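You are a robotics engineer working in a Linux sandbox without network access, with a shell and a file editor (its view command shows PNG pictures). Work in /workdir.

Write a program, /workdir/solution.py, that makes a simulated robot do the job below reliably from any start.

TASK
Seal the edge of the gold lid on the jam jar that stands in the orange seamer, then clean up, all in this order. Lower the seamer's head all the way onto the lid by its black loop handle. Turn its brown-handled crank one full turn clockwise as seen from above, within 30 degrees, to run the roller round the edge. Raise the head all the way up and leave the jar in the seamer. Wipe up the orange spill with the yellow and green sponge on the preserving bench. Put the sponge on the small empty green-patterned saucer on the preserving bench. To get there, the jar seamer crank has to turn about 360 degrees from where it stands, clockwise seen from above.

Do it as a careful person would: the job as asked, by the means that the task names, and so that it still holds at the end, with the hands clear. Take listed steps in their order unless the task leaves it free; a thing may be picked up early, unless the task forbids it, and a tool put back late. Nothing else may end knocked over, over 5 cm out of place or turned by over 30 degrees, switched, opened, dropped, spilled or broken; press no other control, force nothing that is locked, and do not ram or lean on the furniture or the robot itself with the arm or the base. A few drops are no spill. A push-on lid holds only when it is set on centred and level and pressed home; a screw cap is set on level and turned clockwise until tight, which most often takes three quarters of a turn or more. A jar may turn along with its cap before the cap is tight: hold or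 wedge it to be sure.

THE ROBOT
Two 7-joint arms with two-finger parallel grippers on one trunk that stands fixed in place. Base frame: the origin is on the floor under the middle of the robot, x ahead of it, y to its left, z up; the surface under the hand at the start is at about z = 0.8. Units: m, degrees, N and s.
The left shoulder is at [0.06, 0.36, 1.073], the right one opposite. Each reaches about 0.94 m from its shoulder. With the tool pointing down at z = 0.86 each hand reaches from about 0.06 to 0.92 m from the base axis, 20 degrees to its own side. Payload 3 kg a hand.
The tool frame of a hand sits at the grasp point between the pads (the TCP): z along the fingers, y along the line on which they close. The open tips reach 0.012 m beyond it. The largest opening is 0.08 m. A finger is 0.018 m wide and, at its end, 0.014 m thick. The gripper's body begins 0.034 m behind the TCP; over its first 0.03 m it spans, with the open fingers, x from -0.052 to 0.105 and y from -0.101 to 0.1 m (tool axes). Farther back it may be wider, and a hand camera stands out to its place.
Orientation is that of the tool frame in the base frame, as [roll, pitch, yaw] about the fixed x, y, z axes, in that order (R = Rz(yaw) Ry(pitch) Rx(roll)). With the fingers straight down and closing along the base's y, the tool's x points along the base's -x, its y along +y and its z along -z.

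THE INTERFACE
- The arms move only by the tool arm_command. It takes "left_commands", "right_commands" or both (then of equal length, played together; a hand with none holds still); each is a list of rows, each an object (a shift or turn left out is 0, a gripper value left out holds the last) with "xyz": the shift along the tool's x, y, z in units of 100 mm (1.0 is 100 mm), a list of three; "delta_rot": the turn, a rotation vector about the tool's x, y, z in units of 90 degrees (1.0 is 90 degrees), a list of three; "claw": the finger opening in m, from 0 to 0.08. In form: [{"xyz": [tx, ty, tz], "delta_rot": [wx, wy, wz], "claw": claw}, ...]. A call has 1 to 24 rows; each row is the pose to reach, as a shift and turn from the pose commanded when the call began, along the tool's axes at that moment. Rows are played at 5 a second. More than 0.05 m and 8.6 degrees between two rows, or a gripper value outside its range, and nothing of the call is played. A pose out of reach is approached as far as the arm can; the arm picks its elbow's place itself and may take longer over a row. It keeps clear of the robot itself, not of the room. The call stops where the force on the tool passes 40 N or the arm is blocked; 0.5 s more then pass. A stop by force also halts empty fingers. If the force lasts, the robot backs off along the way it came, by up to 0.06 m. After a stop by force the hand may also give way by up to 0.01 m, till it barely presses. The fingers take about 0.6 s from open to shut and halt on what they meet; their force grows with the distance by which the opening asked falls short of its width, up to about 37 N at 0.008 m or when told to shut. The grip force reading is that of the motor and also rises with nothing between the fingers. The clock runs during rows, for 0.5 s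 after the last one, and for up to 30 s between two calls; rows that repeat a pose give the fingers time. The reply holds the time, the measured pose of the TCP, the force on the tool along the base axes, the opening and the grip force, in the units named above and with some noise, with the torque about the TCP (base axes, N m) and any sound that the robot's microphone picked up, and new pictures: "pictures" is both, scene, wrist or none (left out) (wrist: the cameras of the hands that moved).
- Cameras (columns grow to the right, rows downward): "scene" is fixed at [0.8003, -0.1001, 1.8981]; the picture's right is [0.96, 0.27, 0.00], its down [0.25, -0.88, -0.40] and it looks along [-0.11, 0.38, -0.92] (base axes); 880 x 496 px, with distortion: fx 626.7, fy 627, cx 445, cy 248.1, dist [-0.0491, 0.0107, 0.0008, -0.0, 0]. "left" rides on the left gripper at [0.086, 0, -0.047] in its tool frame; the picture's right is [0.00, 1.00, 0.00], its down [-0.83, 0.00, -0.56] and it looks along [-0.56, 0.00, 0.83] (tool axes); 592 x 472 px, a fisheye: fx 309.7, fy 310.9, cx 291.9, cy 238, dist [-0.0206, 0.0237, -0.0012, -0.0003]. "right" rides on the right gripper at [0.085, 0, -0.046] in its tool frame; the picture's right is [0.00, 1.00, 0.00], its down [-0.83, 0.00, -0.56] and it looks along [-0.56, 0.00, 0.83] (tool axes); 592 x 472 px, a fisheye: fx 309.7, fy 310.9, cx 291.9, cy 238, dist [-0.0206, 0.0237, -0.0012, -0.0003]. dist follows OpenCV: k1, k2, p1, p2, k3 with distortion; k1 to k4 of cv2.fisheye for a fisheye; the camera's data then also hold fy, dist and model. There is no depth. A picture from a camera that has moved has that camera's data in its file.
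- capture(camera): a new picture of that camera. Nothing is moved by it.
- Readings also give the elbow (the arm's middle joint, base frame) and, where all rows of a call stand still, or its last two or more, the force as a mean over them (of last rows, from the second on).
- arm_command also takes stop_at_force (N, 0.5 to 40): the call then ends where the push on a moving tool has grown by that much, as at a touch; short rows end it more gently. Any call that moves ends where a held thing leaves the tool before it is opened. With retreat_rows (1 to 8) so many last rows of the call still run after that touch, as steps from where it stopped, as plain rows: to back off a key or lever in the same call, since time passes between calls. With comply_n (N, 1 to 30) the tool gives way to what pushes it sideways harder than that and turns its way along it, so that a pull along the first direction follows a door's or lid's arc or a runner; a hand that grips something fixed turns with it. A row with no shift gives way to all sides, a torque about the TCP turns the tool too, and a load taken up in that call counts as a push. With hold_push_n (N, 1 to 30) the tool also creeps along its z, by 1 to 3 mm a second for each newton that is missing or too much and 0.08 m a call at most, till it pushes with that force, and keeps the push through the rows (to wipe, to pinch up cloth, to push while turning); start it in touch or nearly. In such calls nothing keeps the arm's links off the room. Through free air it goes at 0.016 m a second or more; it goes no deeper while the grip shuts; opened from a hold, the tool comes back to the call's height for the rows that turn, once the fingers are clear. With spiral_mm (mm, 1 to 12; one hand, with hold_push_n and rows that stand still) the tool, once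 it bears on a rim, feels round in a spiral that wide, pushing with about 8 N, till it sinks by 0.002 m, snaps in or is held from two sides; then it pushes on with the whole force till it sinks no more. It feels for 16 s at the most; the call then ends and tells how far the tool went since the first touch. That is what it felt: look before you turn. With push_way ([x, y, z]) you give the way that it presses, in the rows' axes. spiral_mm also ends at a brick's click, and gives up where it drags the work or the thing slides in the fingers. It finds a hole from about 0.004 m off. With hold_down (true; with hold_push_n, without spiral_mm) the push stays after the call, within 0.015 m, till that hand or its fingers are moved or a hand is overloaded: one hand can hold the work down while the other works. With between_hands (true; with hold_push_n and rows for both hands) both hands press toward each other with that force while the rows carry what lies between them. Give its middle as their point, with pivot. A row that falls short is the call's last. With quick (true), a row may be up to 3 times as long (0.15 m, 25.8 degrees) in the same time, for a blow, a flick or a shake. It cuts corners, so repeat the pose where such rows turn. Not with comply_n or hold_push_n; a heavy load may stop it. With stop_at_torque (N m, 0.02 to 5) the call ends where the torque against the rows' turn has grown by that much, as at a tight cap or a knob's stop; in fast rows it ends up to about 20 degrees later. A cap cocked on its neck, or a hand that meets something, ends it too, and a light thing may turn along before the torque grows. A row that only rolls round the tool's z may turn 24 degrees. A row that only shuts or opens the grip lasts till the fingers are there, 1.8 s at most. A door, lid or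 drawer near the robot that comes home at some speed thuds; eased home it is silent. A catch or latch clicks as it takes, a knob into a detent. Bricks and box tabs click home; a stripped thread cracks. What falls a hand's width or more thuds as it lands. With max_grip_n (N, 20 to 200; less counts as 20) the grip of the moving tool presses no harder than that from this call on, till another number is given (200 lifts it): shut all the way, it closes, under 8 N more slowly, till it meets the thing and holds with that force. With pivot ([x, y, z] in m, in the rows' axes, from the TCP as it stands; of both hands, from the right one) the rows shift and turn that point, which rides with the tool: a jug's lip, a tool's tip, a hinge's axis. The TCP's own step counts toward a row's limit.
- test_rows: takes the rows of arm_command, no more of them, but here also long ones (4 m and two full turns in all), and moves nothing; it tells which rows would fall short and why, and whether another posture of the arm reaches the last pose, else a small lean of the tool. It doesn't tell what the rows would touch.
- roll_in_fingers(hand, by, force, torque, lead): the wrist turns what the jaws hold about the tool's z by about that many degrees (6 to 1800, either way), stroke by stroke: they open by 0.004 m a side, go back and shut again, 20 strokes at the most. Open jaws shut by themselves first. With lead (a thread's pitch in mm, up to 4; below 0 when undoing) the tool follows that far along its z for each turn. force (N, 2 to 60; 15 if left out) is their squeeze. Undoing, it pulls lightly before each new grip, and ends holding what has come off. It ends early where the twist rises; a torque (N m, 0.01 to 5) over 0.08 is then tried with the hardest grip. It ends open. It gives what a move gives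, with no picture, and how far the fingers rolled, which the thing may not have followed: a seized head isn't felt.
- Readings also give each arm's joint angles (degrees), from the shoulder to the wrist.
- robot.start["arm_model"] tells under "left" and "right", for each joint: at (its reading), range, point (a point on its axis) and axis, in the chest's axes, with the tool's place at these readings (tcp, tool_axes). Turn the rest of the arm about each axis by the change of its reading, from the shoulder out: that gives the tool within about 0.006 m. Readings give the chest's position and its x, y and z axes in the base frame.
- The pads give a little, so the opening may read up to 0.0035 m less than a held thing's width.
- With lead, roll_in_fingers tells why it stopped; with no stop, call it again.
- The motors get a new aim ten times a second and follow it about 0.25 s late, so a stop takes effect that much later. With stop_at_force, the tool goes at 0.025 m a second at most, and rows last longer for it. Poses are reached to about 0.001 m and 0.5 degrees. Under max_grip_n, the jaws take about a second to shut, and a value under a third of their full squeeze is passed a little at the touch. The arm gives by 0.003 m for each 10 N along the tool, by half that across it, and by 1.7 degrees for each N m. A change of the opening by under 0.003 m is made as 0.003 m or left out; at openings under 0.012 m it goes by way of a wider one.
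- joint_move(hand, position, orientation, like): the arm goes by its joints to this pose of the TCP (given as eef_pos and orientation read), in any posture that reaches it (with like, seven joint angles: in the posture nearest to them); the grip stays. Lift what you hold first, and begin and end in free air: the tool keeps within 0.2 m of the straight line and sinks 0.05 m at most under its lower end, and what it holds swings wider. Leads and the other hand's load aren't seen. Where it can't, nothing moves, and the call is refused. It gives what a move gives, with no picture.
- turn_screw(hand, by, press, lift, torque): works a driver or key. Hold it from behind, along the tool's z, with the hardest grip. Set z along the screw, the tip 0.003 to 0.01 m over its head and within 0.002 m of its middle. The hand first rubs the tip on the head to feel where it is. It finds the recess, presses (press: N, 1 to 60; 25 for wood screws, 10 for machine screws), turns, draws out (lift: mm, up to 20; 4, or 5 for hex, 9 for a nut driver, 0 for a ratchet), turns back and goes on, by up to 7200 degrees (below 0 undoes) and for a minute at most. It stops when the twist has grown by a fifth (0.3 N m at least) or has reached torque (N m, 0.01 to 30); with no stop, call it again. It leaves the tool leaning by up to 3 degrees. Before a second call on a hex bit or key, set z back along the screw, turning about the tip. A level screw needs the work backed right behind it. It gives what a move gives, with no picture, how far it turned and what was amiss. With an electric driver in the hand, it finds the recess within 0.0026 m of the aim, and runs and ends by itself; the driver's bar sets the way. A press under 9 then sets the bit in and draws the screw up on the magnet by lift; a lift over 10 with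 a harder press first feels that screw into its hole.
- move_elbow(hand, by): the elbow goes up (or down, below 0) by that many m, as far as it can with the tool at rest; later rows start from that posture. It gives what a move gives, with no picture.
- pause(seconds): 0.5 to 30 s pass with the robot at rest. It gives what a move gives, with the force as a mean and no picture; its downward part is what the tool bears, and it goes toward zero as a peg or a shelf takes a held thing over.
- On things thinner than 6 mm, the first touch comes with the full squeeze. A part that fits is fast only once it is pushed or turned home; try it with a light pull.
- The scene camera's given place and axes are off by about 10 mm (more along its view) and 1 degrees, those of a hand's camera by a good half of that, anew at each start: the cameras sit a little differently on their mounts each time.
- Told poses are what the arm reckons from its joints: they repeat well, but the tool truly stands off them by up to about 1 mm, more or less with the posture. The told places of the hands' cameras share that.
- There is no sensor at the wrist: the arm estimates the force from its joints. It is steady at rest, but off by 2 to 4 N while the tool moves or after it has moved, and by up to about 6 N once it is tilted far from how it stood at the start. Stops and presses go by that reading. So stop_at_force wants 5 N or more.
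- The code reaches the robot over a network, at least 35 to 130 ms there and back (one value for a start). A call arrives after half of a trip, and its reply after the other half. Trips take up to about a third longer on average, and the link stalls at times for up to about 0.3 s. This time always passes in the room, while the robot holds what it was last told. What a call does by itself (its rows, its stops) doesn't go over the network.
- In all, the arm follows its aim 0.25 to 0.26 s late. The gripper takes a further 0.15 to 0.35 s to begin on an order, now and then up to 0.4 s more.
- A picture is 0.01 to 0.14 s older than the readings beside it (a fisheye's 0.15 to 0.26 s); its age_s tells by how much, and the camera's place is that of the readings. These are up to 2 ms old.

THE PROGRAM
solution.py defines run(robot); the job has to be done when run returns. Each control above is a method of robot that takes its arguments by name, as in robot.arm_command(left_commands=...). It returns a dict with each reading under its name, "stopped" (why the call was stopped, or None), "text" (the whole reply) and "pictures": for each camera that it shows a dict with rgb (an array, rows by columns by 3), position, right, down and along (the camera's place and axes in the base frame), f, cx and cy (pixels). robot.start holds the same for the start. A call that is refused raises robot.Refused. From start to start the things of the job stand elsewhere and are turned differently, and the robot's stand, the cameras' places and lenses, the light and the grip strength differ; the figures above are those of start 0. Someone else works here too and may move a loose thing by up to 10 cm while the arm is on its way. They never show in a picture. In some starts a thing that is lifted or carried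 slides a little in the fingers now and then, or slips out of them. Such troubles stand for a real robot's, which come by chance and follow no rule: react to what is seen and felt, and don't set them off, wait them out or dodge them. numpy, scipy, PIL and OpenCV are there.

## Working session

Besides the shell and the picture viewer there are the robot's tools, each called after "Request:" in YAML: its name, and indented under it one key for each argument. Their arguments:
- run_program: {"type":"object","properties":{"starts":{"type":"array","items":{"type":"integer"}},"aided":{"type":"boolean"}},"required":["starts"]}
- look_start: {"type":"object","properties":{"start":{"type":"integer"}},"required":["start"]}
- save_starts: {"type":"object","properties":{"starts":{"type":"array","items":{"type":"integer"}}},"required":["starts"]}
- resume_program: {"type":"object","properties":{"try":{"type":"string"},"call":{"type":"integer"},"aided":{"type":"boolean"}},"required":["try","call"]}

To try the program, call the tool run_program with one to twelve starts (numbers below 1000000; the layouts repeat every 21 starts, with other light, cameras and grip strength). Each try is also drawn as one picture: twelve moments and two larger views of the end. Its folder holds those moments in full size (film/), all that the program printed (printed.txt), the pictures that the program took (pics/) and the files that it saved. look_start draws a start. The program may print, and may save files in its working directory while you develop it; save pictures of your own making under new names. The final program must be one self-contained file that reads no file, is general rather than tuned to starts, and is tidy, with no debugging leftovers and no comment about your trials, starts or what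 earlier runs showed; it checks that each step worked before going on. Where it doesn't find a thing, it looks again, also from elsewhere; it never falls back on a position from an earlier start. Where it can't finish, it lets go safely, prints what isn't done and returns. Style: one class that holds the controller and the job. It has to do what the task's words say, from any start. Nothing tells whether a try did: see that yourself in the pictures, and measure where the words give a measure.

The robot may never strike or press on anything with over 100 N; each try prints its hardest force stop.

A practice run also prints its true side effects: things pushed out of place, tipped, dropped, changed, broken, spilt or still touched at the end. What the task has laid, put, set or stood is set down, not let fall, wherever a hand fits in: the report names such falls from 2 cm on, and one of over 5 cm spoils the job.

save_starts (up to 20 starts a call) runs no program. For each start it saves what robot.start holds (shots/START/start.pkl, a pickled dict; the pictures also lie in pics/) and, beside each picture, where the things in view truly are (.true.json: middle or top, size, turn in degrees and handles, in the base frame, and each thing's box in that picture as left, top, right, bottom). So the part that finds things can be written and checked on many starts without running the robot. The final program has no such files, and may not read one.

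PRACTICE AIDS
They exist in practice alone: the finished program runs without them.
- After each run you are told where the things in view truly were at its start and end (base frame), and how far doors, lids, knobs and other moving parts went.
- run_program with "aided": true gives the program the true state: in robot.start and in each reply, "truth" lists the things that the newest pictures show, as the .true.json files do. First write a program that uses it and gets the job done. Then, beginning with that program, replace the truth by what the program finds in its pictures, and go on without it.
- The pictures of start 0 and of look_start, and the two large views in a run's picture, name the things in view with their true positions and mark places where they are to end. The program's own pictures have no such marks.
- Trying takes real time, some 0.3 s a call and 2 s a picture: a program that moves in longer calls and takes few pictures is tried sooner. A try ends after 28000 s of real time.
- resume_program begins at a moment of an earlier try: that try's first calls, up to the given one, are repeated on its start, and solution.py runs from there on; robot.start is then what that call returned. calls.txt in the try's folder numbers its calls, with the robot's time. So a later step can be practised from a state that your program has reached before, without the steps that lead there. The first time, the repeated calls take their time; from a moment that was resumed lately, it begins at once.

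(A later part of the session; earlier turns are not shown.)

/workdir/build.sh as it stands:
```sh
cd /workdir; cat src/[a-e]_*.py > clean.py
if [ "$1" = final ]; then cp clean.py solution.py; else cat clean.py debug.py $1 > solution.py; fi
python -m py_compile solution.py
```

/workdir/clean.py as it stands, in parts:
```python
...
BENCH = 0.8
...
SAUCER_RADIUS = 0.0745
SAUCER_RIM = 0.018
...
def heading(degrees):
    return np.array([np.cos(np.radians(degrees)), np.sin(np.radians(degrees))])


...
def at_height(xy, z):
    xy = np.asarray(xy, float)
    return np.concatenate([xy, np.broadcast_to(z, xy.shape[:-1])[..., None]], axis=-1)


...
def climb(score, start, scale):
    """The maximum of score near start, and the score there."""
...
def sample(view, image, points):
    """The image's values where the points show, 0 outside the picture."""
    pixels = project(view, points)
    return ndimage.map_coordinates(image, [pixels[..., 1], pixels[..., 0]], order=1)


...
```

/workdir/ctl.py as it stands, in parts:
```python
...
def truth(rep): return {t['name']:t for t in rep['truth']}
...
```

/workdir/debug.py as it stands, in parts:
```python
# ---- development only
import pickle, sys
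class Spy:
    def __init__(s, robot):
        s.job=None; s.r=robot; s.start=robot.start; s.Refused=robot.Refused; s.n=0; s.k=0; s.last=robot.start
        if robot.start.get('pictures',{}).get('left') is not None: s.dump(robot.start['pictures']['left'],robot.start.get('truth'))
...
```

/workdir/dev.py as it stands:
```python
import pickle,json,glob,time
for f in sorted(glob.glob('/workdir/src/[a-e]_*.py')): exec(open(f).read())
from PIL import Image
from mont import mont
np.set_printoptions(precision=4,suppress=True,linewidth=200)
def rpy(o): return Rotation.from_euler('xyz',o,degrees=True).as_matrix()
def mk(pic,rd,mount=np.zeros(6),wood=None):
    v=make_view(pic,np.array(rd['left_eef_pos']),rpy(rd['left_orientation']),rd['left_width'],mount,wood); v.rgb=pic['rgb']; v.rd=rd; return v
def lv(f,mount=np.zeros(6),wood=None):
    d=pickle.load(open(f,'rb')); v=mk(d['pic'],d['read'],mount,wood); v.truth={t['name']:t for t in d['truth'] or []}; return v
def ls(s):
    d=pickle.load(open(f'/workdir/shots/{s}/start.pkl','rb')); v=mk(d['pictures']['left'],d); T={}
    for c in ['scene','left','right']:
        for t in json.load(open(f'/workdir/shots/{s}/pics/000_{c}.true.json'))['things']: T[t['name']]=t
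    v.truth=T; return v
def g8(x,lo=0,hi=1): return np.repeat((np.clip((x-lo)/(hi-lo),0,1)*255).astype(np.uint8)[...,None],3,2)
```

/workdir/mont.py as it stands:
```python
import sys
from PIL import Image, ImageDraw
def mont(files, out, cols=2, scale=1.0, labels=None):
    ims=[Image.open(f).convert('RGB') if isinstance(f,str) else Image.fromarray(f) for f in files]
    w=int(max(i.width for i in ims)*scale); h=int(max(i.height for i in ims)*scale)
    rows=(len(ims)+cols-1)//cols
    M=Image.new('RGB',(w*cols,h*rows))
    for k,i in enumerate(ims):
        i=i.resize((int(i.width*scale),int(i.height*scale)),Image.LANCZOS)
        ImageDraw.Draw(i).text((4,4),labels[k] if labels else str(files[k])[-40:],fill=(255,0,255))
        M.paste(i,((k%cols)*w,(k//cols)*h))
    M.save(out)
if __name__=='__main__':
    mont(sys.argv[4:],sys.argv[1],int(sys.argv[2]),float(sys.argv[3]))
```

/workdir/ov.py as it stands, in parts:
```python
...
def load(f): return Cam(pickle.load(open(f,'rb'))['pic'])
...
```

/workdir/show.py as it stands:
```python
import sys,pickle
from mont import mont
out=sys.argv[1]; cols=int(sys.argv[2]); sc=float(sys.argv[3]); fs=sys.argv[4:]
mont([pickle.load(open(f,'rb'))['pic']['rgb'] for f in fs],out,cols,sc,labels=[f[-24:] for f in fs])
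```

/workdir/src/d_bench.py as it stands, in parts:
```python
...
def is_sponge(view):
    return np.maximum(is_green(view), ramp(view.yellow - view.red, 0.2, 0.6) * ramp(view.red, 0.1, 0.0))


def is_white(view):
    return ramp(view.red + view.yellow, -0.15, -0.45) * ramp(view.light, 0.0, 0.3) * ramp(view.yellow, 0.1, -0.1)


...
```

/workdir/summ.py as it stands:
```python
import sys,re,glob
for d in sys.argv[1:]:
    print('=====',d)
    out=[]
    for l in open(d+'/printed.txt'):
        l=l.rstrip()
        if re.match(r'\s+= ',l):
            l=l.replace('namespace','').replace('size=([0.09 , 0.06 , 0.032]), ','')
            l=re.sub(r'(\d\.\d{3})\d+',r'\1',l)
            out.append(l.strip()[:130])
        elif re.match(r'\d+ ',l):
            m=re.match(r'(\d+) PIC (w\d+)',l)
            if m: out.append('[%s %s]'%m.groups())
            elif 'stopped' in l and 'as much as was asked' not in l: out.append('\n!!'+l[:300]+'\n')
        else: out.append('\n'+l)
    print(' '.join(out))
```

View /workdir/v/a.png

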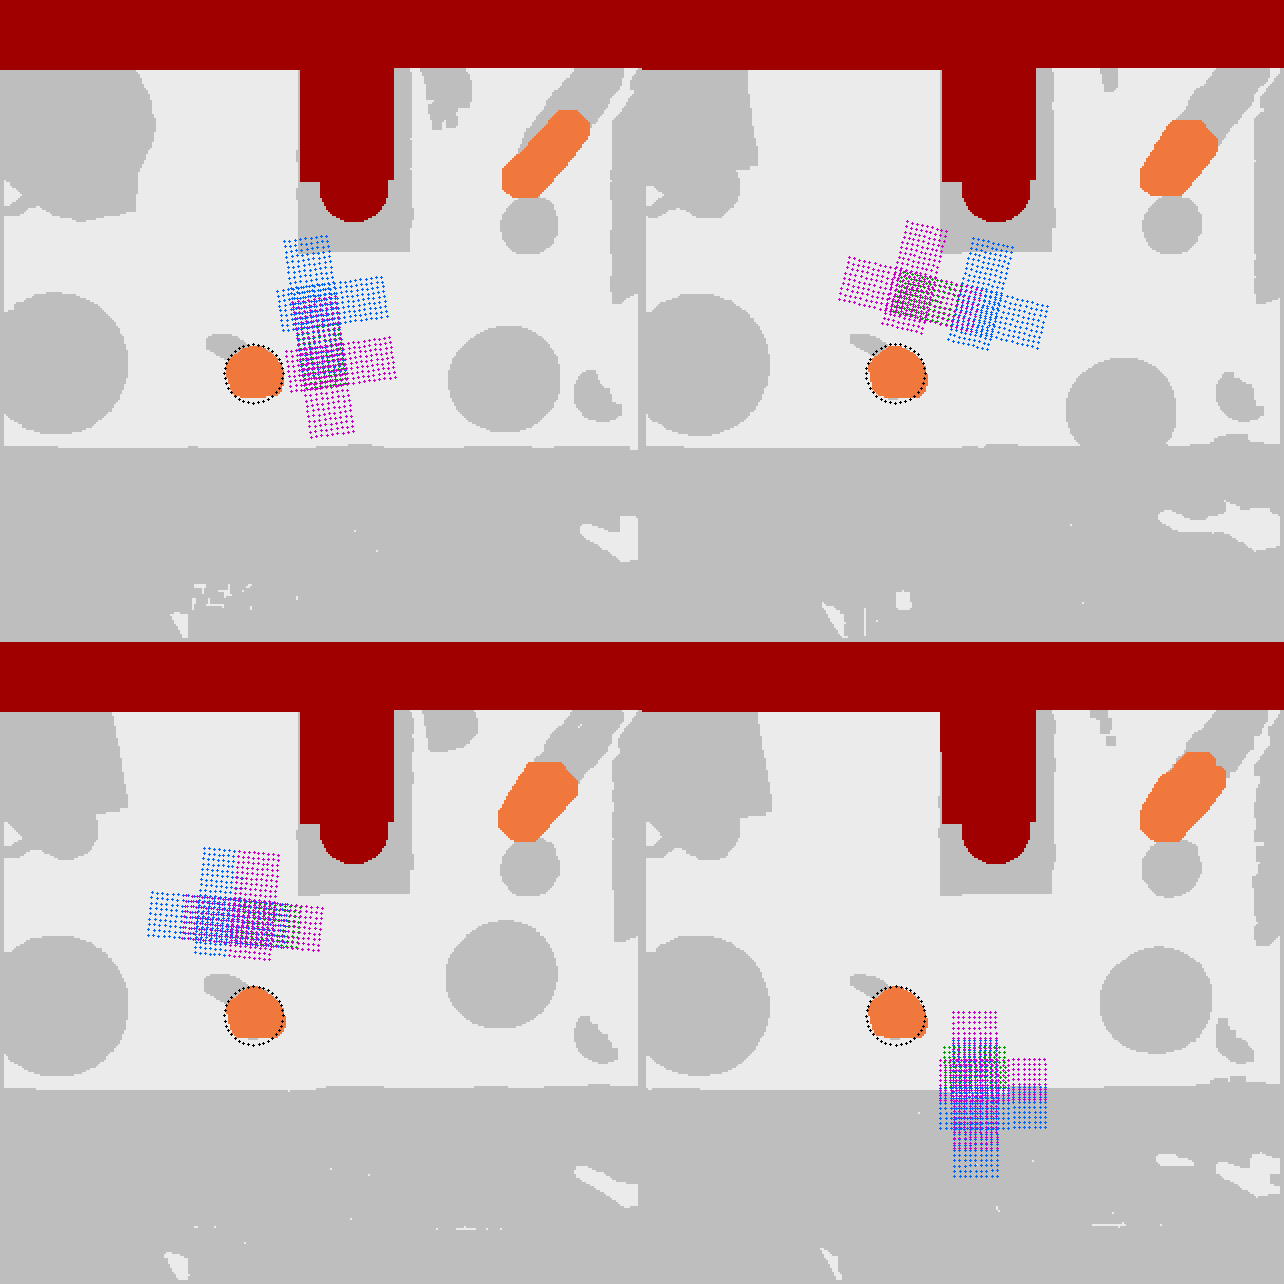

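```bash
cd /workdir && cat >> debug.py <<'EOF'

    print(' '*1500+'.')
EOF
sh build.sh; tail -4 solution.py
```

```text
def run(robot):
    s=Spy(robot); s.job=SeamerJob(s); s.job.run()

    print(' '*1500+'.')
```

Request:
run_program:
  starts: [13,18,20,5,1,4]
  aided: true

```text
start 13: the program ran to its end; ended at 381 s after 200 calls; force stops 0; side effects: none; picture: runs/015_start13/film.png
truly, at the start (base frame, m): jar seamer head middle [0.89, 0.247, 1.027], slid to 0.04 (shut 0.0, open 0.106); jar seamer crank middle [0.797, 0.233, 1.099], turned to 0.0 degrees (shut 0.0, open 360.0); sponge middle [0.606, 0.288, 0.816]; saucer middle [0.571, 0.024, 0.809], turned -175.0 degrees; fruit dryer dial middle [0.671, -0.4, 1.078], turned to 0.0 degrees (shut 0.0, open 180.0)
truly, at the end (base frame, m): jar seamer head middle [0.89, 0.247, 1.067], slid to 0.0 (shut 0.0, open 0.106); jar seamer crank middle [0.797, 0.23, 1.139], turned to 357.7 degrees (shut 0.0, open 360.0); sponge middle [0.576, 0.018, 0.823]; saucer middle [0.571, 0.024, 0.809], turned -175.0 degrees; open apricot jam jar middle [0.58, 0.39, 0.853], turned -90.0 degrees; fruit dryer dial middle [0.671, -0.4, 1.078], turned to 0.0 degrees (shut 0.0, open 180.0); canning lid middle [0.86, 0.24, 0.93], turned 0.0 degrees; open apricot jam jar middle [0.86, 0.24, 0.873], turned 0.0 degrees
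truly, parts that move: jar seamer head slides from 0 (shut) to 106 (open) mm: 40 at the start, -0 to 104.2 on the way, 0 at the end; jar seamer crank turns from 0 (shut) to 360 (open) degrees: 0 at the start, -1.2 to 357.7 on the way, 357.7 at the end; fruit dryer dial turns from 0 (shut) to 180 (open) degrees: 0 at the start, 0 to 0 on the way, 0 at the end; tomato press crank turns from 0 (shut) to 360 (open) degrees: -0 at the start, -0 to -0 on the way, -0 at the end; fruit dryer door turns from 0 (shut) to 115 (open) degrees: 0 at the start, 0 to 0 on the way, 0 at the end; fruit dryer top tray slides from 0 (shut) to 190 (open) mm: 0 at the start, 0 to 0 on the way, 0 at the end
 t 369.9 p [0.5911, 0.3577, 1.1204] F [-1.0, -3.0, -0.4] w 0.08 q [-8, -5, 8, 117, 0, 68, -90] [0.0, 357.7] 
194 PIC w20 look<survey
   = find_sponge namespace(pose=([ 0.5743, 0.0064, 122.9623]), size=([0.09 , 0.06 , 0.032]), fit=(0.9107787519339866))
   = find_saucer ([0.571 , 0.0251])
195 move<sweep<survey t 374.6 p [0.6016, 0.1978, 1.0702] F [-0.3, 0.1, 1.9] w 0.08 q [1, 3, 16, 115, -2, 62, -27] [0.0, 357.7] 
197 PIC w21 look<survey
   = find_sponge namespace(pose=([ 0.5771, 0.0112, 122.5524]), size=([0.09 , 0.06 , 0.032]), fit=(0.957193515704154))
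   = find_saucer ([0.5715, 0.0241])
198 move<sweep<survey t 379.7 p [0.5411, 0.2781, 1.1607] F [-1.9, -0.9, 0.2] w 0.08 q [-5, -13, 13, 120, 3, 73, 17] [0.0, 357.7] 
200 PIC w22 look<survey
   = find_sponge namespace(pose=([ 0.5797, 0.0122, 122.9988]), size=([0.09 , 0.06 , 0.032]), fit=(0.9577254021698466))
   = find_saucer ([0.5713, 0.0236])
   = find_spill []
The lid is sealed, the spill is wiped up and the sponge lies on the saucer.
                                                                                                                                                                                                                                                                                                                                                                                                                                                                                                                                                                                                                                                                                                                                                                                                                                                                                                                                                                                                                                                                                                                                                                                                                                                                                                                                                                                                                                                                                                                                                            .

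start 18: the program ran to its end; ended at 385 s after 203 calls; force stops 0; side effects: none; picture: runs/015_start18/film.png
truly, at the start (base frame, m): jar seamer head middle [0.94, 0.297, 1.027], slid to 0.04 (shut 0.0, open 0.106); jar seamer crank middle [0.847, 0.283, 1.099], turned to 0.0 degrees (shut 0.0, open 360.0); sponge middle [0.742, 0.393, 0.816]; saucer middle [0.576, 0.112, 0.809], turned -90.0 degrees
truly, at the end (base frame, m): jar seamer head middle [0.94, 0.297, 1.067], slid to 0.0 (shut 0.0, open 0.106); jar seamer crank middle [0.847, 0.281, 1.139], turned to 358.8 degrees (shut 0.0, open 360.0); sponge middle [0.58, 0.11, 0.822]; saucer middle [0.576, 0.112, 0.809], turned -90.0 degrees; open apricot jam jar middle [0.63, 0.44, 0.853], turned -90.0 degrees; fruit dryer dial middle [0.721, -0.35, 1.078], turned to 0.0 degrees (shut 0.0, open 180.0); canning lid middle [0.91, 0.29, 0.93], turned 0.0 degrees; open apricot jam jar middle [0.91, 0.29, 0.873], turned 0.0 degrees
truly, parts that move: jar seamer head slides from 0 (shut) to 106 (open) mm: 40 at the start, -0 to 104.2 on the way, 0 at the end; jar seamer crank turns from 0 (shut) to 360 (open) degrees: 0 at the start, 0 to 358.8 on the way, 358.8 at the end; fruit dryer dial turns from 0 (shut) to 180 (open) degrees: 0 at the start, 0 to 0 on the way, 0 at the end; tomato press crank turns from 0 (shut) to 360 (open) degrees: -0 at the start, -0 to -0 on the way, -0 at the end; fruit dryer door turns from 0 (shut) to 115 (open) degrees: 0 at the start, 0 to 0 on the way, 0 at the end
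[-4, 4, -1, 106, 0, 69, -95] [0.0, 358.8] 
197 PIC w20 look<survey
   = find_sponge namespace(pose=([ 0.5766, 0.0975, 142.8466]), size=([0.09 , 0.06 , 0.032]), fit=(0.9045571797076526))
   = find_saucer ([0.5746, 0.1115])
198 move<sweep<survey t 378.6 p [0.6499, 0.2488, 1.0689] F [-0.1, 0.5, 0.0] w 0.0796 q [7, 9, 4, 107, -1, 64, -34] [0.0, 358.8] 
200 PIC w21 look<survey
   = find_sponge namespace(pose=([ 0.5781, 0.1042, 143.3544]), size=([0.09 , 0.06 , 0.032]), fit=(0.9466866904449033))
   = find_saucer ([0.5747, 0.1118])
201 move<sweep<survey t 383.5 p [0.5894, 0.328, 1.1596] F [-0.6, 0.5, -0.4] w 0.0796 q [3, -6, 0, 112, 0, 73, 13] [0.0, 358.8] 
203 PIC w22 look<survey
   = find_sponge namespace(pose=([ 0.5806, 0.1042, 144.0402]), size=([0.09 , 0.06 , 0.032]), fit=(0.9730343457280727))
   = find_saucer ([0.5742, 0.111 ])
   = find_spill [(0.8, [0.822, 0.225]), (0.7, [0.821, 0.27]), (0.7, [0.821, 0.292])]
The lid is sealed, the spill is wiped up and the sponge lies on the saucer.
                                                                                                                                                                                                                                                                                                                                                                                                                                                                                                                                                                                                                                                                                                                                                                                                                                                                                                                                                                                                                                                                                                                                                                                                                                                                                                                                                                                                                                                          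                                                                                                  .

start 20: the program ran to its end; ended at 401 s after 228 calls; force stops 0; side effects: none; picture: runs/015_start20/film.png
truly, at the start (base frame, m): jar seamer head middle [0.89, 0.247, 1.027], slid to 0.04 (shut 0.0, open 0.106); jar seamer crank middle [0.797, 0.233, 1.099], turned to 0.0 degrees (shut 0.0, open 360.0); sponge middle [0.716, 0.368, 0.816]; saucer middle [0.637, 0.029, 0.809], turned -177.0 degrees; fruit dryer dial middle [0.671, -0.4, 1.078], turned to 0.0 degrees (shut 0.0, open 180.0); fruit dryer door middle [0.674, -0.306, 0.925], turned to 0.0 degrees (shut 0.0, open 115.0)
truly, at the end (base frame, m): jar seamer head middle [0.89, 0.247, 1.067], slid to 0.0 (shut 0.0, open 0.106); jar seamer crank middle [0.797, 0.231, 1.139], turned to 358.7 degrees (shut 0.0, open 360.0); sponge middle [0.64, 0.027, 0.822]; saucer middle [0.637, 0.029, 0.809], turned -177.0 degrees; open apricot jam jar middle [0.58, 0.39, 0.853], turned -90.0 degrees; fruit dryer dial middle [0.671, -0.4, 1.078], turned to 0.0 degrees (shut 0.0, open 180.0); canning lid middle [0.86, 0.24, 0.93], turned 0.0 degrees; open apricot jam jar middle [0.86, 0.24, 0.873], turned 0.0 degrees
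truly, parts that move: jar seamer head slides from 0 (shut) to 106 (open) mm: 40 at the start, -0 to 104.2 on the way, 0 at the end; jar seamer crank turns from 0 (shut) to 360 (open) degrees: 0 at the start, 0 to 358.7 on the way, 358.7 at the end; fruit dryer dial turns from 0 (shut) to 180 (open) degrees: 0 at the start, 0 to 0 on the way, 0 at the end; fruit dryer door turns from 0 (shut) to 115 (open) degrees: 0 at the start, 0 to 0 on the way, 0 at the end; tomato press crank turns from 0 (shut) to 360 (open) degrees: -0 at the start, -0 to -0 on the way, -0 at the end; fruit dryer top tray slides from 0 (shut) to 190 (open) mm: 0 at the start, 0 to 0 on the way, 0 at the end
p [0.5881, 0.3606, 1.1203] F [0.7, 0.8, 0.1] w 0.08 q [1, -5, -1, 118, 0, 68, -90] [0.0, 358.7] 
222 PIC w25 look<survey
   = find_sponge namespace(pose=([ 0.6386, 0.0155, 134.8609]), size=([0.09 , 0.06 , 0.032]), fit=(0.8912493677288822))
   = find_saucer None
223 move<sweep<survey t 394.6 p [0.5986, 0.2009, 1.0695] F [-0.3, 2.5, -0.4] w 0.08 q [8, 3, 8, 116, -1, 62, -28] [0.0, 358.7] 
225 PIC w26 look<survey
   = find_sponge namespace(pose=([ 0.6407, 0.0212, 135.5081]), size=([0.09 , 0.06 , 0.032]), fit=(0.9793596189468113))
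   = find_saucer ([0.6349, 0.03 ])
226 move<sweep<survey t 399.5 p [0.5382, 0.2807, 1.1598] F [0.8, 1.2, 0.9] w 0.08 q [3, -14, 6, 120, 2, 73, 18] [0.0, 358.7] 
228 PIC w27 look<survey
   = find_sponge namespace(pose=([ 0.6428, 0.022 , 136.2497]), size=([0.09 , 0.06 , 0.032]), fit=(0.9750511247443763))
   = find_saucer None
   = find_spill [(1.7, [0.771, 0.217]), (1.4, [0.771, 0.175])]
The lid is sealed, the spill is wiped up and the sponge lies on the saucer.
                                                                                                                                                                                                                                                                                                                                                                                                                                                                                                                                                                                                                                                                                                                                                                                                                                                                                                                                                                                                                                                                                                                                                                                                                                                                                                                                                                                                                                                                                                                                                            .

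start 5: the program ran to its end; ended at 384 s after 199 calls; force stops 0; side effects: none; picture: runs/015_start5/film.png
truly, at the start (base frame, m): jar seamer head middle [0.89, 0.297, 1.027], slid to 0.04 (shut 0.0, open 0.106); jar seamer crank middle [0.797, 0.283, 1.099], turned to 0.0 degrees (shut 0.0, open 360.0); sponge middle [0.5, 0.323, 0.816]; saucer middle [0.6, 0.06, 0.809], turned 0.0 degrees; fruit dryer dial middle [0.671, -0.35, 1.078], turned to 0.0 degrees (shut 0.0, open 180.0)
truly, at the end (base frame, m): jar seamer head middle [0.89, 0.297, 1.067], slid to 0.0 (shut 0.0, open 0.106); jar seamer crank middle [0.797, 0.281, 1.139], turned to 358.3 degrees (shut 0.0, open 360.0); sponge middle [0.603, 0.058, 0.822]; saucer middle [0.6, 0.06, 0.809], turned 0.0 degrees; fruit dryer dial middle [0.671, -0.35, 1.078], turned to 0.0 degrees (shut 0.0, open 180.0); canning lid middle [0.86, 0.29, 0.93], turned 0.0 degrees; open apricot jam jar middle [0.58, 0.44, 0.853], turned -90.0 degrees; open apricot jam jar middle [0.86, 0.29, 0.873], turned 0.0 degrees; canning lid middle [0.55, -0.08, 0.803], turned -90.0 degrees
truly, parts that move: jar seamer head slides from 0 (shut) to 106 (open) mm: 40 at the start, -0 to 104.2 on the way, 0 at the end; jar seamer crank turns from 0 (shut) to 360 (open) degrees: 0 at the start, -0.6 to 358.3 on the way, 358.3 at the end; fruit dryer dial turns from 0 (shut) to 180 (open) degrees: 0 at the start, 0 to 0 on the way, 0 at the end; tomato press crank turns from 0 (shut) to 360 (open) degrees: -0 at the start, -0 to -0 on the way, -0 at the end; fruit dryer door turns from 0 (shut) to 115 (open) degrees: 0 at the start, 0 to 0 on the way, 0 at the end; fruit dryer bottom tray slides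 from 0 (shut) to 190 (open) mm: 0 at the start, 0 to 0 on the way, 0 at the end; fruit dryer middle tray slides from 0 (shut) to 190 (open) mm: 0 at the start, 0 to 0 on the way, 0 at the end; fruit dryer top tray slides from 0 (shut) to 190 (open) mm: 0 at the start, 0 to 0 on the way, 0 at the end
ace(pose=([ 0.6066, 0.0525, 135.8165]), size=([0.09 , 0.06 , 0.032]), fit=(0.9725254045916447))
   = find_saucer None
193 move<sweep<survey t 373.8 p [0.6008, 0.5507, 1.1585] F [-0.2, 1.0, -0.7] w 0.0799 q [-38, 2, 19, 103, -1, 76, -99] [0.0, 358.3] 
195 PIC w22 look<survey
   = find_sponge namespace(pose=([ 0.6008, 0.0443, 134.0796]), size=([0.09 , 0.06 , 0.032]), fit=(0.8541666666666666))
   = find_saucer None
196 move<sweep<survey t 379.4 p [0.5812, 0.3604, 1.1597] F [-0.4, 1.0, -1.0] w 0.0799 q [-34, -9, 32, 114, 5, 74, -19] [0.0, 358.3] 
197 move<sweep<survey t 382.6 p [0.5616, 0.1701, 1.1597] F [-0.1, 1.0, -1.2] w 0.0799 q [-30, -7, 48, 111, 6, 74, 66] [0.0, 358.3] 
199 PIC w23 look<survey
   = find_sponge namespace(pose=([ 0.6063, 0.0575, 137.1242]), size=([0.09 , 0.06 , 0.032]), fit=(0.9380288700846192))
   = find_saucer ([0.5994, 0.0592])
   = find_spill [(8.2, [0.77, 0.263]), (0.6, [0.769, 0.357])]
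The lid is sealed, the spill is wiped up and the sponge lies on the saucer.
                                                                                                                                                                                                                                                                                                                                                                                                                                                                                                                                                                                                                                                                                                                                                                                                                                                                                                                                                                                                                                                                                                                                                                                                                                                                                                                                                                                                                                                                                                                                                            .

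start 1: the program ran to its end; ended at 371 s after 210 calls; force stops 0; side effects: none; picture: runs/015_start1/film.png
truly, at the start (base frame, m): jar seamer head middle [0.89, 0.297, 1.027], slid to 0.04 (shut 0.0, open 0.106); jar seamer crank middle [0.797, 0.283, 1.099], turned to 0.0 degrees (shut 0.0, open 360.0); sponge middle [0.632, 0.336, 0.816]; saucer middle [0.618, 0.062, 0.809], turned 95.0 degrees; fruit dryer dial middle [0.671, -0.35, 1.078], turned to 0.0 degrees (shut 0.0, open 180.0); cucumbers jar middle [0.965, 0.375, 1.502], turned -70.0 degrees
truly, at the end (base frame, m): jar seamer head middle [0.89, 0.297, 1.067], slid to 0.0 (shut 0.0, open 0.106); jar seamer crank middle [0.797, 0.282, 1.139], turned to 359.2 degrees (shut 0.0, open 360.0); sponge middle [0.625, 0.059, 0.823]; saucer middle [0.618, 0.062, 0.809], turned 95.0 degrees; fruit dryer dial middle [0.671, -0.35, 1.078], turned to 0.0 degrees (shut 0.0, open 180.0); canning lid middle [0.86, 0.29, 0.93], turned 0.0 degrees; open apricot jam jar middle [0.58, 0.44, 0.853], turned -90.0 degrees; open apricot jam jar middle [0.86, 0.29, 0.873], turned 0.0 degrees; canning lid middle [0.55, -0.08, 0.803], turned -90.0 degrees
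truly, parts that move: jar seamer head slides from 0 (shut) to 106 (open) mm: 40 at the start, -0 to 104.2 on the way, 0 at the end; jar seamer crank turns from 0 (shut) to 360 (open) degrees: 0 at the start, 0 to 359.2 on the way, 359.2 at the end; fruit dryer dial turns from 0 (shut) to 180 (open) degrees: 0 at the start, 0 to 0 on the way, 0 at the end; tomato press crank turns from 0 (shut) to 360 (open) degrees: -0 at the start, -0 to -0 on the way, -0 at the end; fruit dryer door turns from 0 (shut) to 115 (open) degrees: 0 at the start, 0 to 0 on the way, 0 at the end; fruit dryer top tray slides from 0 (shut) to 190 (open) mm: 0 at the start, 0 to 0 on the way, 0 at the end
survey
   = find_sponge namespace(pose=([ 0.6301, 0.0573, 130.8139]), size=([0.09 , 0.06 , 0.032]), fit=(0.9619084263178146))
   = find_saucer None
204 move<sweep<survey t 361.7 p [0.6023, 0.5526, 1.1584] F [0.4, 1.8, 1.4] w 0.0798 q [-16, 2, -4, 102, 0, 75, -100] [0.0, 359.2] 
206 PIC w23 look<survey
   = find_sponge namespace(pose=([ 0.6275, 0.0499, 136.7147]), size=([0.09 , 0.06 , 0.032]), fit=(0.8736842105263158))
   = find_saucer None
207 move<sweep<survey t 367.0 p [0.5825, 0.3628, 1.159] F [-0.4, 0.1, 2.4] w 0.0798 q [-8, -7, 7, 114, 1, 73, -16] [0.0, 359.2] 
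208 move<sweep<survey t 370.2 p [0.5634, 0.1724, 1.1591] F [2.9, 0.9, -0.1] w 0.0798 q [-2, -5, 21, 111, 2, 74, 69] [0.0, 359.2] 
210 PIC w24 look<survey
   = find_sponge namespace(pose=([ 0.6287, 0.061 , 131.5021]), size=([0.09 , 0.06 , 0.032]), fit=(0.9581292850146915))
   = find_saucer ([0.6187, 0.0644])
   = find_spill [(7.5, [0.772, 0.267])]
The lid is sealed, the spill is wiped up and the sponge lies on the saucer.
                                                                                                                                                                                                                                                                                                                                                                                                                                                                                                                                                                                                                                                                                                                                                                                                                                                                                                                                                                                                                                                                                                                                                                                                                                                                                                                                                                                                                                                                                                                                                            .

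start 4: the program ran to its end; ended at 383 s after 203 calls; force stops 0; side effects: none; picture: runs/015_start4/film.png
truly, at the start (base frame, m): jar seamer head middle [0.89, 0.247, 1.027], slid to 0.04 (shut 0.0, open 0.106); jar seamer crank middle [0.797, 0.233, 1.099], turned to 0.0 degrees (shut 0.0, open 360.0); sponge middle [0.692, 0.381, 0.816]; saucer middle [0.658, 0.024, 0.809], turned -2.0 degrees
truly, at the end (base frame, m): jar seamer head middle [0.89, 0.247, 1.067], slid to 0.0 (shut 0.0, open 0.106); jar seamer crank middle [0.797, 0.232, 1.139], turned to 359.4 degrees (shut 0.0, open 360.0); sponge middle [0.657, 0.03, 0.823]; saucer middle [0.658, 0.024, 0.809], turned -2.0 degrees; open apricot jam jar middle [0.58, 0.39, 0.853], turned -90.0 degrees; fruit dryer dial middle [0.671, -0.4, 1.078], turned to 0.0 degrees (shut 0.0, open 180.0); canning lid middle [0.86, 0.24, 0.93], turned 0.0 degrees; open apricot jam jar middle [0.86, 0.24, 0.873], turned 0.0 degrees
truly, parts that move: jar seamer head slides from 0 (shut) to 106 (open) mm: 40 at the start, -0 to 104.2 on the way, 0 at the end; jar seamer crank turns from 0 (shut) to 360 (open) degrees: 0 at the start, 0 to 359.4 on the way, 359.4 at the end; fruit dryer dial turns from 0 (shut) to 180 (open) degrees: 0 at the start, 0 to 0 on the way, 0 at the end; tomato press crank turns from 0 (shut) to 360 (open) degrees: -0 at the start, -0 to -0 on the way, -0 at the end; fruit dryer door turns from 0 (shut) to 115 (open) degrees: 0 at the start, 0 to 0 on the way, 0 at the end; fruit dryer top tray slides from 0 (shut) to 190 (open) mm: 0 at the start, 0 to 0 on the way, 0 at the end
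, 1.1186] F [-0.2, -1.5, -0.6] w 0.08 q [6, -5, -6, 117, 0, 67, -90] [0.0, 359.4] 
197 PIC w20 look<survey
   = find_sponge namespace(pose=([ 0.6578, 0.0257, 130.5478]), size=([0.09 , 0.06 , 0.032]), fit=(0.872688853671421))
   = find_saucer None
198 move<sweep<survey t 377.1 p [0.6007, 0.202, 1.0691] F [-1.6, 0.5, 0.6] w 0.08 q [13, 3, 3, 115, 0, 62, -28] [0.0, 359.4] 
200 PIC w21 look<survey
   = find_sponge namespace(pose=([ 0.6646, 0.0215, 128.8453]), size=([0.09 , 0.06 , 0.032]), fit=(0.9055346276441611))
   = find_saucer ([0.6598, 0.0253])
201 move<sweep<survey t 381.9 p [0.5407, 0.2826, 1.1591] F [-1.5, -2.1, -0.4] w 0.08 q [8, -13, 2, 120, 0, 73, 19] [0.0, 359.4] 
203 PIC w22 look<survey
   = find_sponge namespace(pose=([ 0.6657, 0.0224, 128.1234]), size=([0.09 , 0.06 , 0.032]), fit=(0.9049265341400173))
   = find_saucer ([0.6597, 0.0244])
   = find_spill [(3.4, [0.774, 0.205]), (0.6, [0.774, 0.17])]
The lid is sealed, the spill is wiped up and the sponge lies on the saucer.
                                                                                                                                                                                                                                                                                                                                                                                                                                                                                                                                                                                                                                                                                                                                                                                                                                                                                                                                                                                                                                                                                                                                                                                                                                                                                                                                                                                                                                                          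                                                                                                  .
```

```bash
cd /workdir && git init -q 2>/dev/null; mkdir -p backup && cp clean.py backup/clean_v1.py && python - <<'EOF'
s=open('debug.py').read()
s=s.replace("\n\n    print(' '*1500+'.')\n","\n").replace("print(","log(")
s=s.replace("import pickle, sys\n","import pickle, sys\n_logf=open('log.txt','w')\ndef log(*a): print(*a,file=_logf,flush=True)\n")
open('debug.py','w').write(s)
s=open('summ.py').read()
s=s.replace("open(d+'/printed.txt')","open(d+'/log.txt' if glob.glob(d+'/log.txt') else d+'/printed.txt')")
open('summ.py','w').write(s)
EOF
rm -rf .git; tail -3 debug.py; for s in 20 13; do echo == $s; awk '/survey/{f=1} f' runs/015_start$s/printed.txt | grep -v 'survey' | sed 's/size=(\[0.09 , 0.06 , 0.032\]), //; s/\[0.0, 35.*\] //; s/ q \[[^]]*\]//' | cut -c1-150 | sed -n '8,62p'; done
```

```text
for _n in ('best_nudge','plan_wipe','wind'): setattr(SeamerJob,_n,traced(getattr(SeamerJob,_n),_n))
def run(robot):
    s=Spy(robot); s.job=SeamerJob(s); s.job.run()
== 20
   = find_spill [(31.0, [0.65, 0.168]), (1.3, [0.771, 0.218]), (1.1, [0.771, 0.174]), (1.1, [0.771, 0.194])]
   = best_nudge (([0.7225, 0.444 ]), ([0.7178, 0.3922]), (-5.159241778415435))
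147 move<sweep<glide<nudge_sponge<pick_sponge t 256.7 p [0.5389, 0.2801, 0.9598] F [-0.9, 3.2, 0.0] w 0.08 
148 move<sweep<glide<nudge_sponge<pick_sponge t 261.1 p [0.6308, 0.3616, 0.9601] F [-2.2, 1.8, -0.6] w 0.0 
149 move<sweep<glide<nudge_sponge<pick_sponge t 265.4 p [0.7222, 0.444, 0.9601] F [-1.0, 0.5, 1.0] w 0.0 
151 PIC w15 look<sponge_stayed<nudge_sponge<pick_sponge
   = find_sponge namespace(pose=([ 0.7149, 0.3676, 84.6477]), fit=(0.9299408284023669))
152 feel<nudge_sponge<pick_sponge t 272.8 p [0.7225, 0.4437, 0.8188] F [-0.6, 1.2, -1.2] w 0.0 
153 feel<nudge_sponge<pick_sponge t 275.4 p [0.7174, 0.3925, 0.8189] F [0.0, 1.2, 1.4] w 0.0 
154 move<nudge_sponge<pick_sponge t 276.4 p [0.7186, 0.3978, 0.8191] F [0.5, 0.3, 1.4] w 0.0 
155 move<sweep<nudge_sponge<pick_sponge t 278.1 p [0.7181, 0.3982, 0.9607] F [-0.2, 1.4, -1.0] w 0.0 
156 move<sweep<glide<pick_sponge t 279.8 p [0.7181, 0.3982, 0.9604] F [-0.2, 1.3, -1.0] w 0.08 
157 move<sweep<glide<pick_sponge t 284.3 p [0.7181, 0.3983, 0.9598] F [-0.1, 1.9, -0.5] w 0.08 
158 move<sweep<glide<pick_sponge t 285.6 p [0.7103, 0.3171, 0.9604] F [0.7, 1.8, 1.0] w 0.08 
160 PIC w16 look<sponge_stayed<pick_sponge
   = find_sponge namespace(pose=([ 0.7128, 0.3276, 83.8887]), fit=(0.9284558327714093))
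161 move<sweep<pick_sponge t 287.7 p [0.7112, 0.3177, 0.9599] F [0.5, 1.7, 1.0] w 0.08 
162 feel<pick_sponge t 291.6 p [0.7121, 0.3181, 0.8769] F [0.0, 1.6, -1.5] w 0.08 
164 PIC w17 look<sponge_stayed<pick_sponge
   = find_sponge namespace(pose=([ 0.7108, 0.3279, 85.1285]), fit=(0.944312176993206))
165 feel<pick_sponge t 295.7 p [0.712, 0.3174, 0.826] F [1.2, 3.2, 0.3] w 0.08 ['stopped in row 6 (left hand): the force on the tool changed by as muc
166 grip<pick_sponge t 298.8 p [0.7123, 0.3177, 0.8275] F [0.9, 3.0, 4.6] w 0.0246 
167 move<sweep<pick_sponge t 299.9 p [0.7112, 0.3182, 0.8625] F [-0.6, 1.6, -0.4] w 0.0222 
   = plan_wipe ((72.02840771332446), [([0.7009, 0.1459]), ([0.5973, 0.1795]), ([0.7009, 0.1459]), ([0.704 , 0.1554]), ([0.6004, 0.189 ]), ([0.704 , 0.
168 move<sweep<glide<wipe t 301.8 p [0.6384, 0.2102, 0.8623] F [0.0, 2.5, -0.4] w 0.0049 
169 move<sweep<glide<wipe t 303.5 p [0.6386, 0.2107, 0.8627] F [-0.2, 2.6, 0.2] w 0.004 
170 move<sweep<glide<wipe t 304.9 p [0.7007, 0.1462, 0.8627] F [-1.3, 2.5, -0.5] w 0.004 
171 grip<release_sponge t 306.8 p [0.7009, 0.1462, 0.8629] F [-1.5, 2.4, -0.6] w 0.0751 
172 move<sweep<release_sponge t 308.4 p [0.7002, 0.1461, 0.9601] F [-0.2, 1.4, -0.1] w 0.0751 
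   = find_sponge namespace(pose=([ 0.7057, 0.1481, 65.4545]), fit=(0.8895046761343955))
   = find_saucer ([0.636 , 0.0302])
   = find_sponge namespace(pose=([ 0.7057, 0.1515, 65.474 ]), fit=(0.9291149379255106))
   = find_saucer ([0.6358, 0.0295])
   = find_sponge namespace(pose=([ 0.7068, 0.1498, 65.179 ]), fit=(0.9060984060984061))
   = find_saucer ([0.6357, 0.0286])
   = find_spill [(6.4, [0.626, 0.154])]
183 move<sweep<glide<pick_sponge t 328.6 p [0.5383, 0.2806, 0.9598] F [-0.4, 0.9, -0.8] w 0.08 
184 move<sweep<glide<pick_sponge t 331.8 p [0.6218, 0.2159, 0.9604] F [0.5, 2.0, 0.5] w 0.08 
185 move<sweep<glide<pick_sponge t 334.9 p [0.7055, 0.1521, 0.9602] F [1.0, 1.1, -0.4] w 0.08 
187 PIC w21 look<sponge_stayed<pick_sponge
   = find_sponge namespace(pose=([ 0.7038, 0.1513, 65.0558]), fit=(0.930418762842769))
188 move<sweep<pick_sponge t 337.0 p [0.7038, 0.1519, 0.9602] F [1.0, 1.1, -0.4] w 0.08 
189 feel<pick_sponge t 340.9 p [0.7036, 0.1521, 0.8775] F [-0.7, 2.8, -0.1] w 0.08 
191 PIC w22 look<sponge_stayed<pick_sponge
   = find_sponge namespace(pose=([ 0.7032, 0.1512, 64.8689]), fit=(0.9268466368874215))
192 feel<pick_sponge t 344.8 p [0.7037, 0.1525, 0.8222] F [-0.1, 1.5, 0.1] w 0.08 
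193 grip<pick_sponge t 347.9 p [0.704, 0.1525, 0.8226] F [-0.3, 1.7, 1.8] w 0.0252 
194 move<sweep<pick_sponge t 349.1 p [0.7033, 0.1519, 0.8579] F [-0.6, 1.8, -1.2] w 0.0243 
   = plan_wipe ((10.011513720569802), [([0.6241, 0.1416]), ([0.6155, 0.1898]), ([0.6241, 0.1416]), ([0.6339, 0.1433]), ([0.6254, 0.1916]), ([0.6339, 0
195 move<sweep<glide<wipe t 352.1 p [0.6236, 0.1414, 0.8575] F [-0.3, 1.9, 0.0] w 0.0243 
196 feel<wipe t 354.5 p [0.6244, 0.1415, 0.8225] F [0.0, 1.5, 2.4] w 0.0244 ['stopped in row 5 (left hand): the force on the tool changed by as much a
197 wipe t 356.0 p [0.6152, 0.189, 0.821] F [-0.5, 0.1, 3.3] w 0.0244 
198 wipe t 357.6 p [0.6244, 0.1441, 0.82] F [-0.2, 7.1, 4.8] w 0.0244 
199 wipe t 358.5 p [0.6329, 0.1439, 0.8197] F [-3.8, 3.4, 6.0] w 0.0244 
200 wipe t 360.1 p [0.6252, 0.1899, 0.8199] F [1.0, -1.1, 6.1] w 0.0244 
== 13
   = find_spill [(30.9, [0.653, 0.168])]
   = best_nudge (([0.6826, 0.2975]), ([0.5916, 0.2844]), (278.2260235953981))
148 move<sweep<glide<nudge_sponge<pick_sponge t 285.4 p [0.5409, 0.2779, 0.96] F [-0.7, -1.5, -0.5] w 0.0798 
149 move<sweep<glide<nudge_sponge<pick_sponge t 289.6 p [0.6822, 0.2977, 0.9603] F [-1.4, -1.5, 0.4] w 0.0 
151 PIC w15 look<sponge_stayed<nudge_sponge<pick_sponge
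   = find_sponge namespace(pose=([0.6065, 0.2869, 8.3263]), fit=(0.9626090569173245))
152 feel<nudge_sponge<pick_sponge t 297.2 p [0.6826, 0.2972, 0.8188] F [-1.7, 0.6, 0.7] w 0.0 
153 feel<nudge_sponge<pick_sponge t 301.6 p [0.5915, 0.2845, 0.8189] F [1.1, -1.8, 0.0] w 0.0 
154 move<nudge_sponge<pick_sponge t 302.6 p [0.5978, 0.2853, 0.819] F [-1.7, -2.0, -1.2] w 0.0 
155 move<sweep<nudge_sponge<pick_sponge t 304.4 p [0.5975, 0.2852, 0.9602] F [-0.5, 0.3, 0.6] w 0.0 
156 move<sweep<glide<pick_sponge t 308.3 p [0.5172, 0.2742, 0.9597] F [0.3, -0.1, -0.2] w 0.0796 
158 PIC w16 look<sponge_stayed<pick_sponge
   = find_sponge namespace(pose=([0.5276, 0.2771, 7.1284]), fit=(0.9388388946404396))
159 move<sweep<pick_sponge t 310.6 p [0.5174, 0.276, 0.9596] F [-0.3, 0.2, 0.1] w 0.0796 
160 feel<pick_sponge t 314.6 p [0.5175, 0.2759, 0.8772] F [0.4, -1.0, 2.4] w 0.0796 
162 PIC w17 look<sponge_stayed<pick_sponge
   = find_sponge namespace(pose=([0.5274, 0.2765, 7.7181]), fit=(0.9487713613393511))
163 feel<pick_sponge t 318.7 p [0.5176, 0.2762, 0.8222] F [1.1, 0.5, 0.7] w 0.0796 
164 grip<pick_sponge t 322.6 p [0.5181, 0.276, 0.8228] F [0.3, -0.3, 0.5] w 0.0275 
165 move<sweep<pick_sponge t 323.8 p [0.5177, 0.2759, 0.8581] F [-2.8, 0.2, -0.4] w 0.0241 
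   = plan_wipe ((207.02099016879603), [([0.6334, 0.2157]), ([0.6788, 0.1266]), ([0.6334, 0.2157]), ([0.6223, 0.21 ]), ([0.6677, 0.1209]), ([0.6223, 0.
166 move<sweep<glide<wipe t 325.3 p [0.5405, 0.2078, 0.8577] F [-0.4, 2.9, 0.3] w 0.0241 
167 move<sweep<glide<wipe t 326.6 p [0.5405, 0.2078, 0.8576] F [-2.1, 1.7, -0.7] w 0.0241 
168 move<sweep<glide<wipe t 328.2 p [0.6331, 0.2162, 0.8573] F [-2.0, -1.2, 0.7] w 0.0241 
169 feel<wipe t 330.7 p [0.6336, 0.216, 0.8233] F [-0.9, -0.5, 2.2] w 0.0241 ['stopped in row 5 (left hand): the force on the tool changed by as much 
170 wipe t 333.5 p [0.6782, 0.127, 0.8205] F [-3.2, 3.0, 6.5] w 0.0242 
171 wipe t 336.3 p [0.6346, 0.2124, 0.8202] F [1.8, -5.4, 5.3] w 0.0242 
172 wipe t 337.3 p [0.6237, 0.2093, 0.8201] F [4.7, 0.2, 5.8] w 0.0242 
173 wipe t 340.1 p [0.6675, 0.1215, 0.8201] F [-3.4, 4.5, 5.0] w 0.0242 
174 wipe t 343.0 p [0.623, 0.2065, 0.8198] F [2.8, -5.4, 5.9] w 0.0242 
175 move<sweep<wipe t 344.2 p [0.6215, 0.2096, 0.8545] F [-2.5, -1.0, 0.2] w 0.0241 
176 move<sweep<wipe t 345.2 p [0.6229, 0.2098, 0.8577] F [-3.3, -0.6, 0.0] w 0.024 
177 move<sweep<glide<wipe t 346.6 p [0.6224, 0.2103, 0.8981] F [-1.6, -0.9, -0.7] w 0.024 
178 move<sweep<glide<wipe t 348.0 p [0.6972, 0.19, 0.8978] F [-0.6, 0.2, 0.5] w 0.024 
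180 PIC w18 look<wipe
   = find_spill []
181 move<sweep<glide<put_on_saucer t 350.5 p [0.6972, 0.1901, 0.8629] F [-0.9, -3.2, 1.3] w 0.024 
182 move<sweep<glide<put_on_saucer t 354.1 p [0.5716, 0.0241, 0.863] F [0.6, 2.0, 1.2] w 0.024 
183 move<sweep<put_on_saucer t 355.4 p [0.5714, 0.0241, 0.8928] F [-0.6, 0.6, -0.6] w 0.024 
185 PIC w19 look<put_on_saucer
   = find_saucer ([0.5724, 0.0227])
186 move<sweep<put_on_saucer t 357.9 p [0.5717, 0.0232, 0.8571] F [1.1, -1.2, 0.9] w 0.024 
187 feel<put_on_saucer t 360.2 p [0.5726, 0.0226, 0.8275] F [-1.8, -1.6, 2.3] w 0.0241 ['stopped in row 4 (left hand): the force on the tool changed b
188 feel<release_sponge t 361.3 p [0.5723, 0.0226, 0.826] F [-0.5, -0.7, 3.3] w 0.0241 ['stopped in row 1 (left hand): the force on the tool changed b
189 grip<release_sponge t 363.2 p [0.5723, 0.023, 0.8256] F [0.0, -1.7, 0.9] w 0.0751 
190 move<sweep<release_sponge t 365.0 p [0.5722, 0.0232, 0.9601] F [-0.3, -1.1, 1.2] w 0.0751 
   = find_sponge namespace(pose=([ 0.5743, 0.0064, 122.9623]), fit=(0.9107787519339866))
   = find_saucer ([0.571 , 0.0251])
   = find_sponge namespace(pose=([ 0.5771, 0.0112, 122.5524]), fit=(0.957193515704154))
   = find_saucer ([0.5715, 0.0241])
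   = find_sponge namespace(pose=([ 0.5797, 0.0122, 122.9988]), fit=(0.9577254021698466))
   = find_saucer ([0.5713, 0.0236])
   = find_spill []
The lid is sealed, the spill is wiped up and the sponge lies on the saucer.
                                                                                                                                                      
```

```bash
cd /workdir && python show.py v/a.png 3 0.72 runs/015_start13/w21.pkl runs/015_start18/w21.pkl runs/015_start20/w26.pkl runs/015_start5/w20.pkl runs/015_start1/w21.pkl runs/015_start4/w21.pkl runs/015_start20/w2[23].pkl runs/015_start4/w19.pkl
```

```text
(no output)
```

View /workdir/v/a.png

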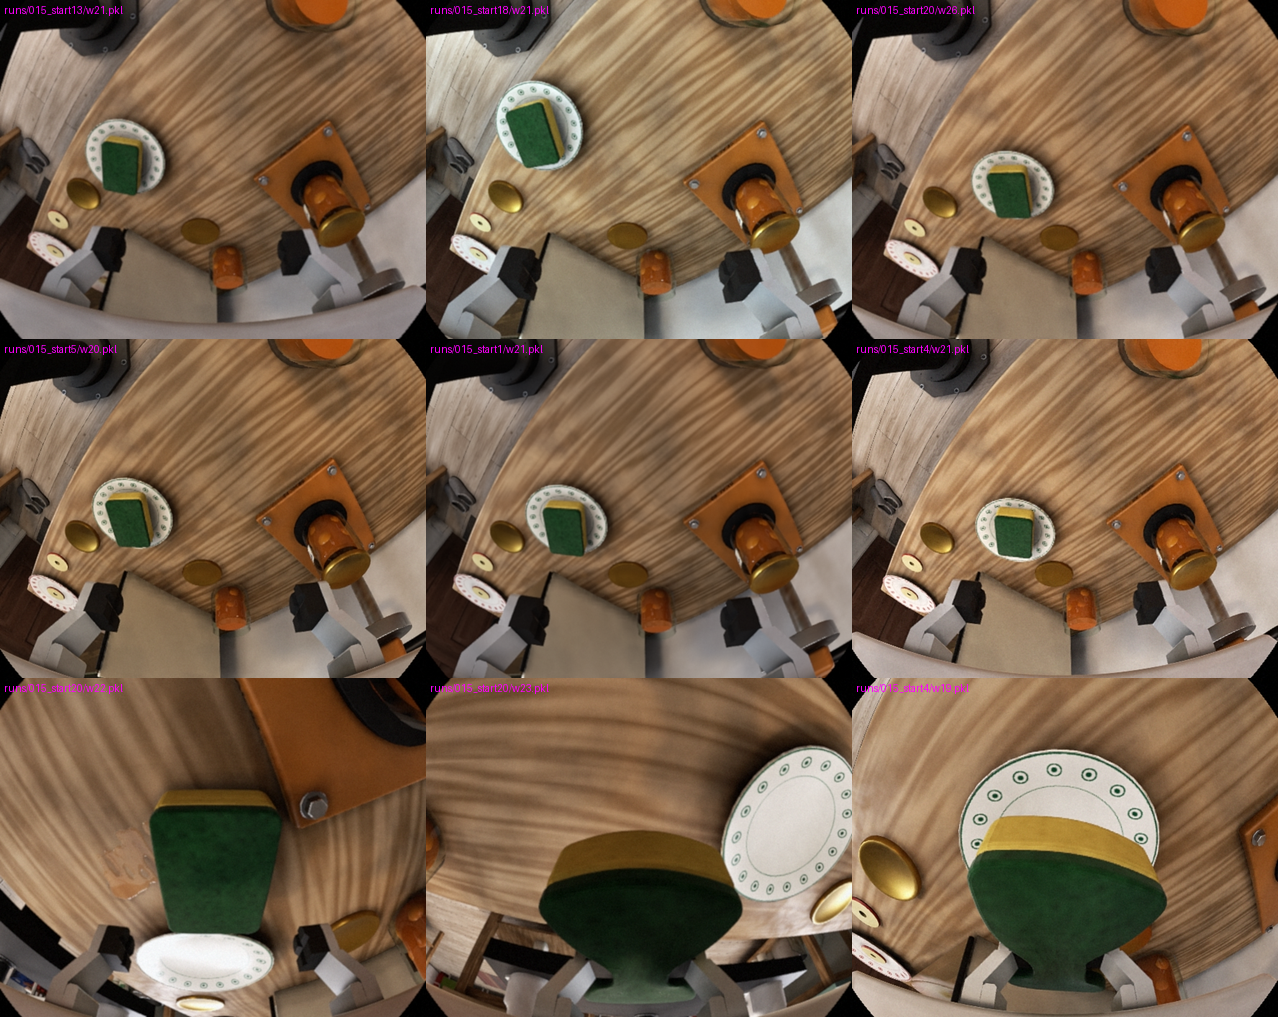

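```bash
cd /workdir && cat > tsau.py <<'EOF'
import sys
exec(open('dev.py').read())
def dbg(view, centre):
    white = is_white(view) * view.clear
    radial = heading(np.arange(0, 360, 5.0)).T
    def contrast(centres, band):
        radii = SAUCER_RADIUS + np.array([-band, band])[:, None, None]
        values = sample(view, white, at_height(centres[..., None, None, :] + radii * radial, BENCH + SAUCER_RIM))
        return np.maximum(values[..., 0, :] - values[..., 1, :], 0).mean(axis=-1)
    centre, score = climb(lambda trial: contrast(trial, 0.002) + contrast(trial, 0.004), centre, [0.003, 0.003])
    band = at_height(centre + np.linspace(0.75, 0.9, 8)[:, None, None] * SAUCER_RADIUS * radial, BENCH + 0.015)
    red, light, sponge, yel = (sample(view, image, band) for image in (view.red, view.light, is_sponge(view),view.yellow))
    china = (sample(view, white, band) > 0.5) & (sponge < 0.1)
    if china.sum()<5: return (round(score,2),0)
    return (round(score,2), int(china.sum()), round(np.polyfit(light[china], red[china], 1)[0],3))
for d in sorted(glob.glob('runs/01[35]_*')):
    fs=sorted(glob.glob(d+'/w*.pkl'))[12:]
    out=[]
    for f in fs:
        w=pickle.load(open(f,'rb')); v=lv(f,w['mount'],w['wood'])
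        if 'saucer' in v.truth:
            out.append(f[-7:-4]+str(tuple(float(x) for x in dbg(v,np.array(v.truth['saucer']['middle'][:2])))))
    print(d,' '.join(out))
print(v.truth.keys())
EOF
python tsau.py
```

```text
Traceback (most recent call last):
  File "/workdir/tsau.py", line 22, in <module>
    out.append(f[-7:-4]+str(tuple(float(x) for x in dbg(v,np.array(v.truth['saucer']['middle'][:2])))))
                                                                   ~~~~~~~~~~~~~~~~~^^^^^^^^^^
KeyError: 'middle'
```

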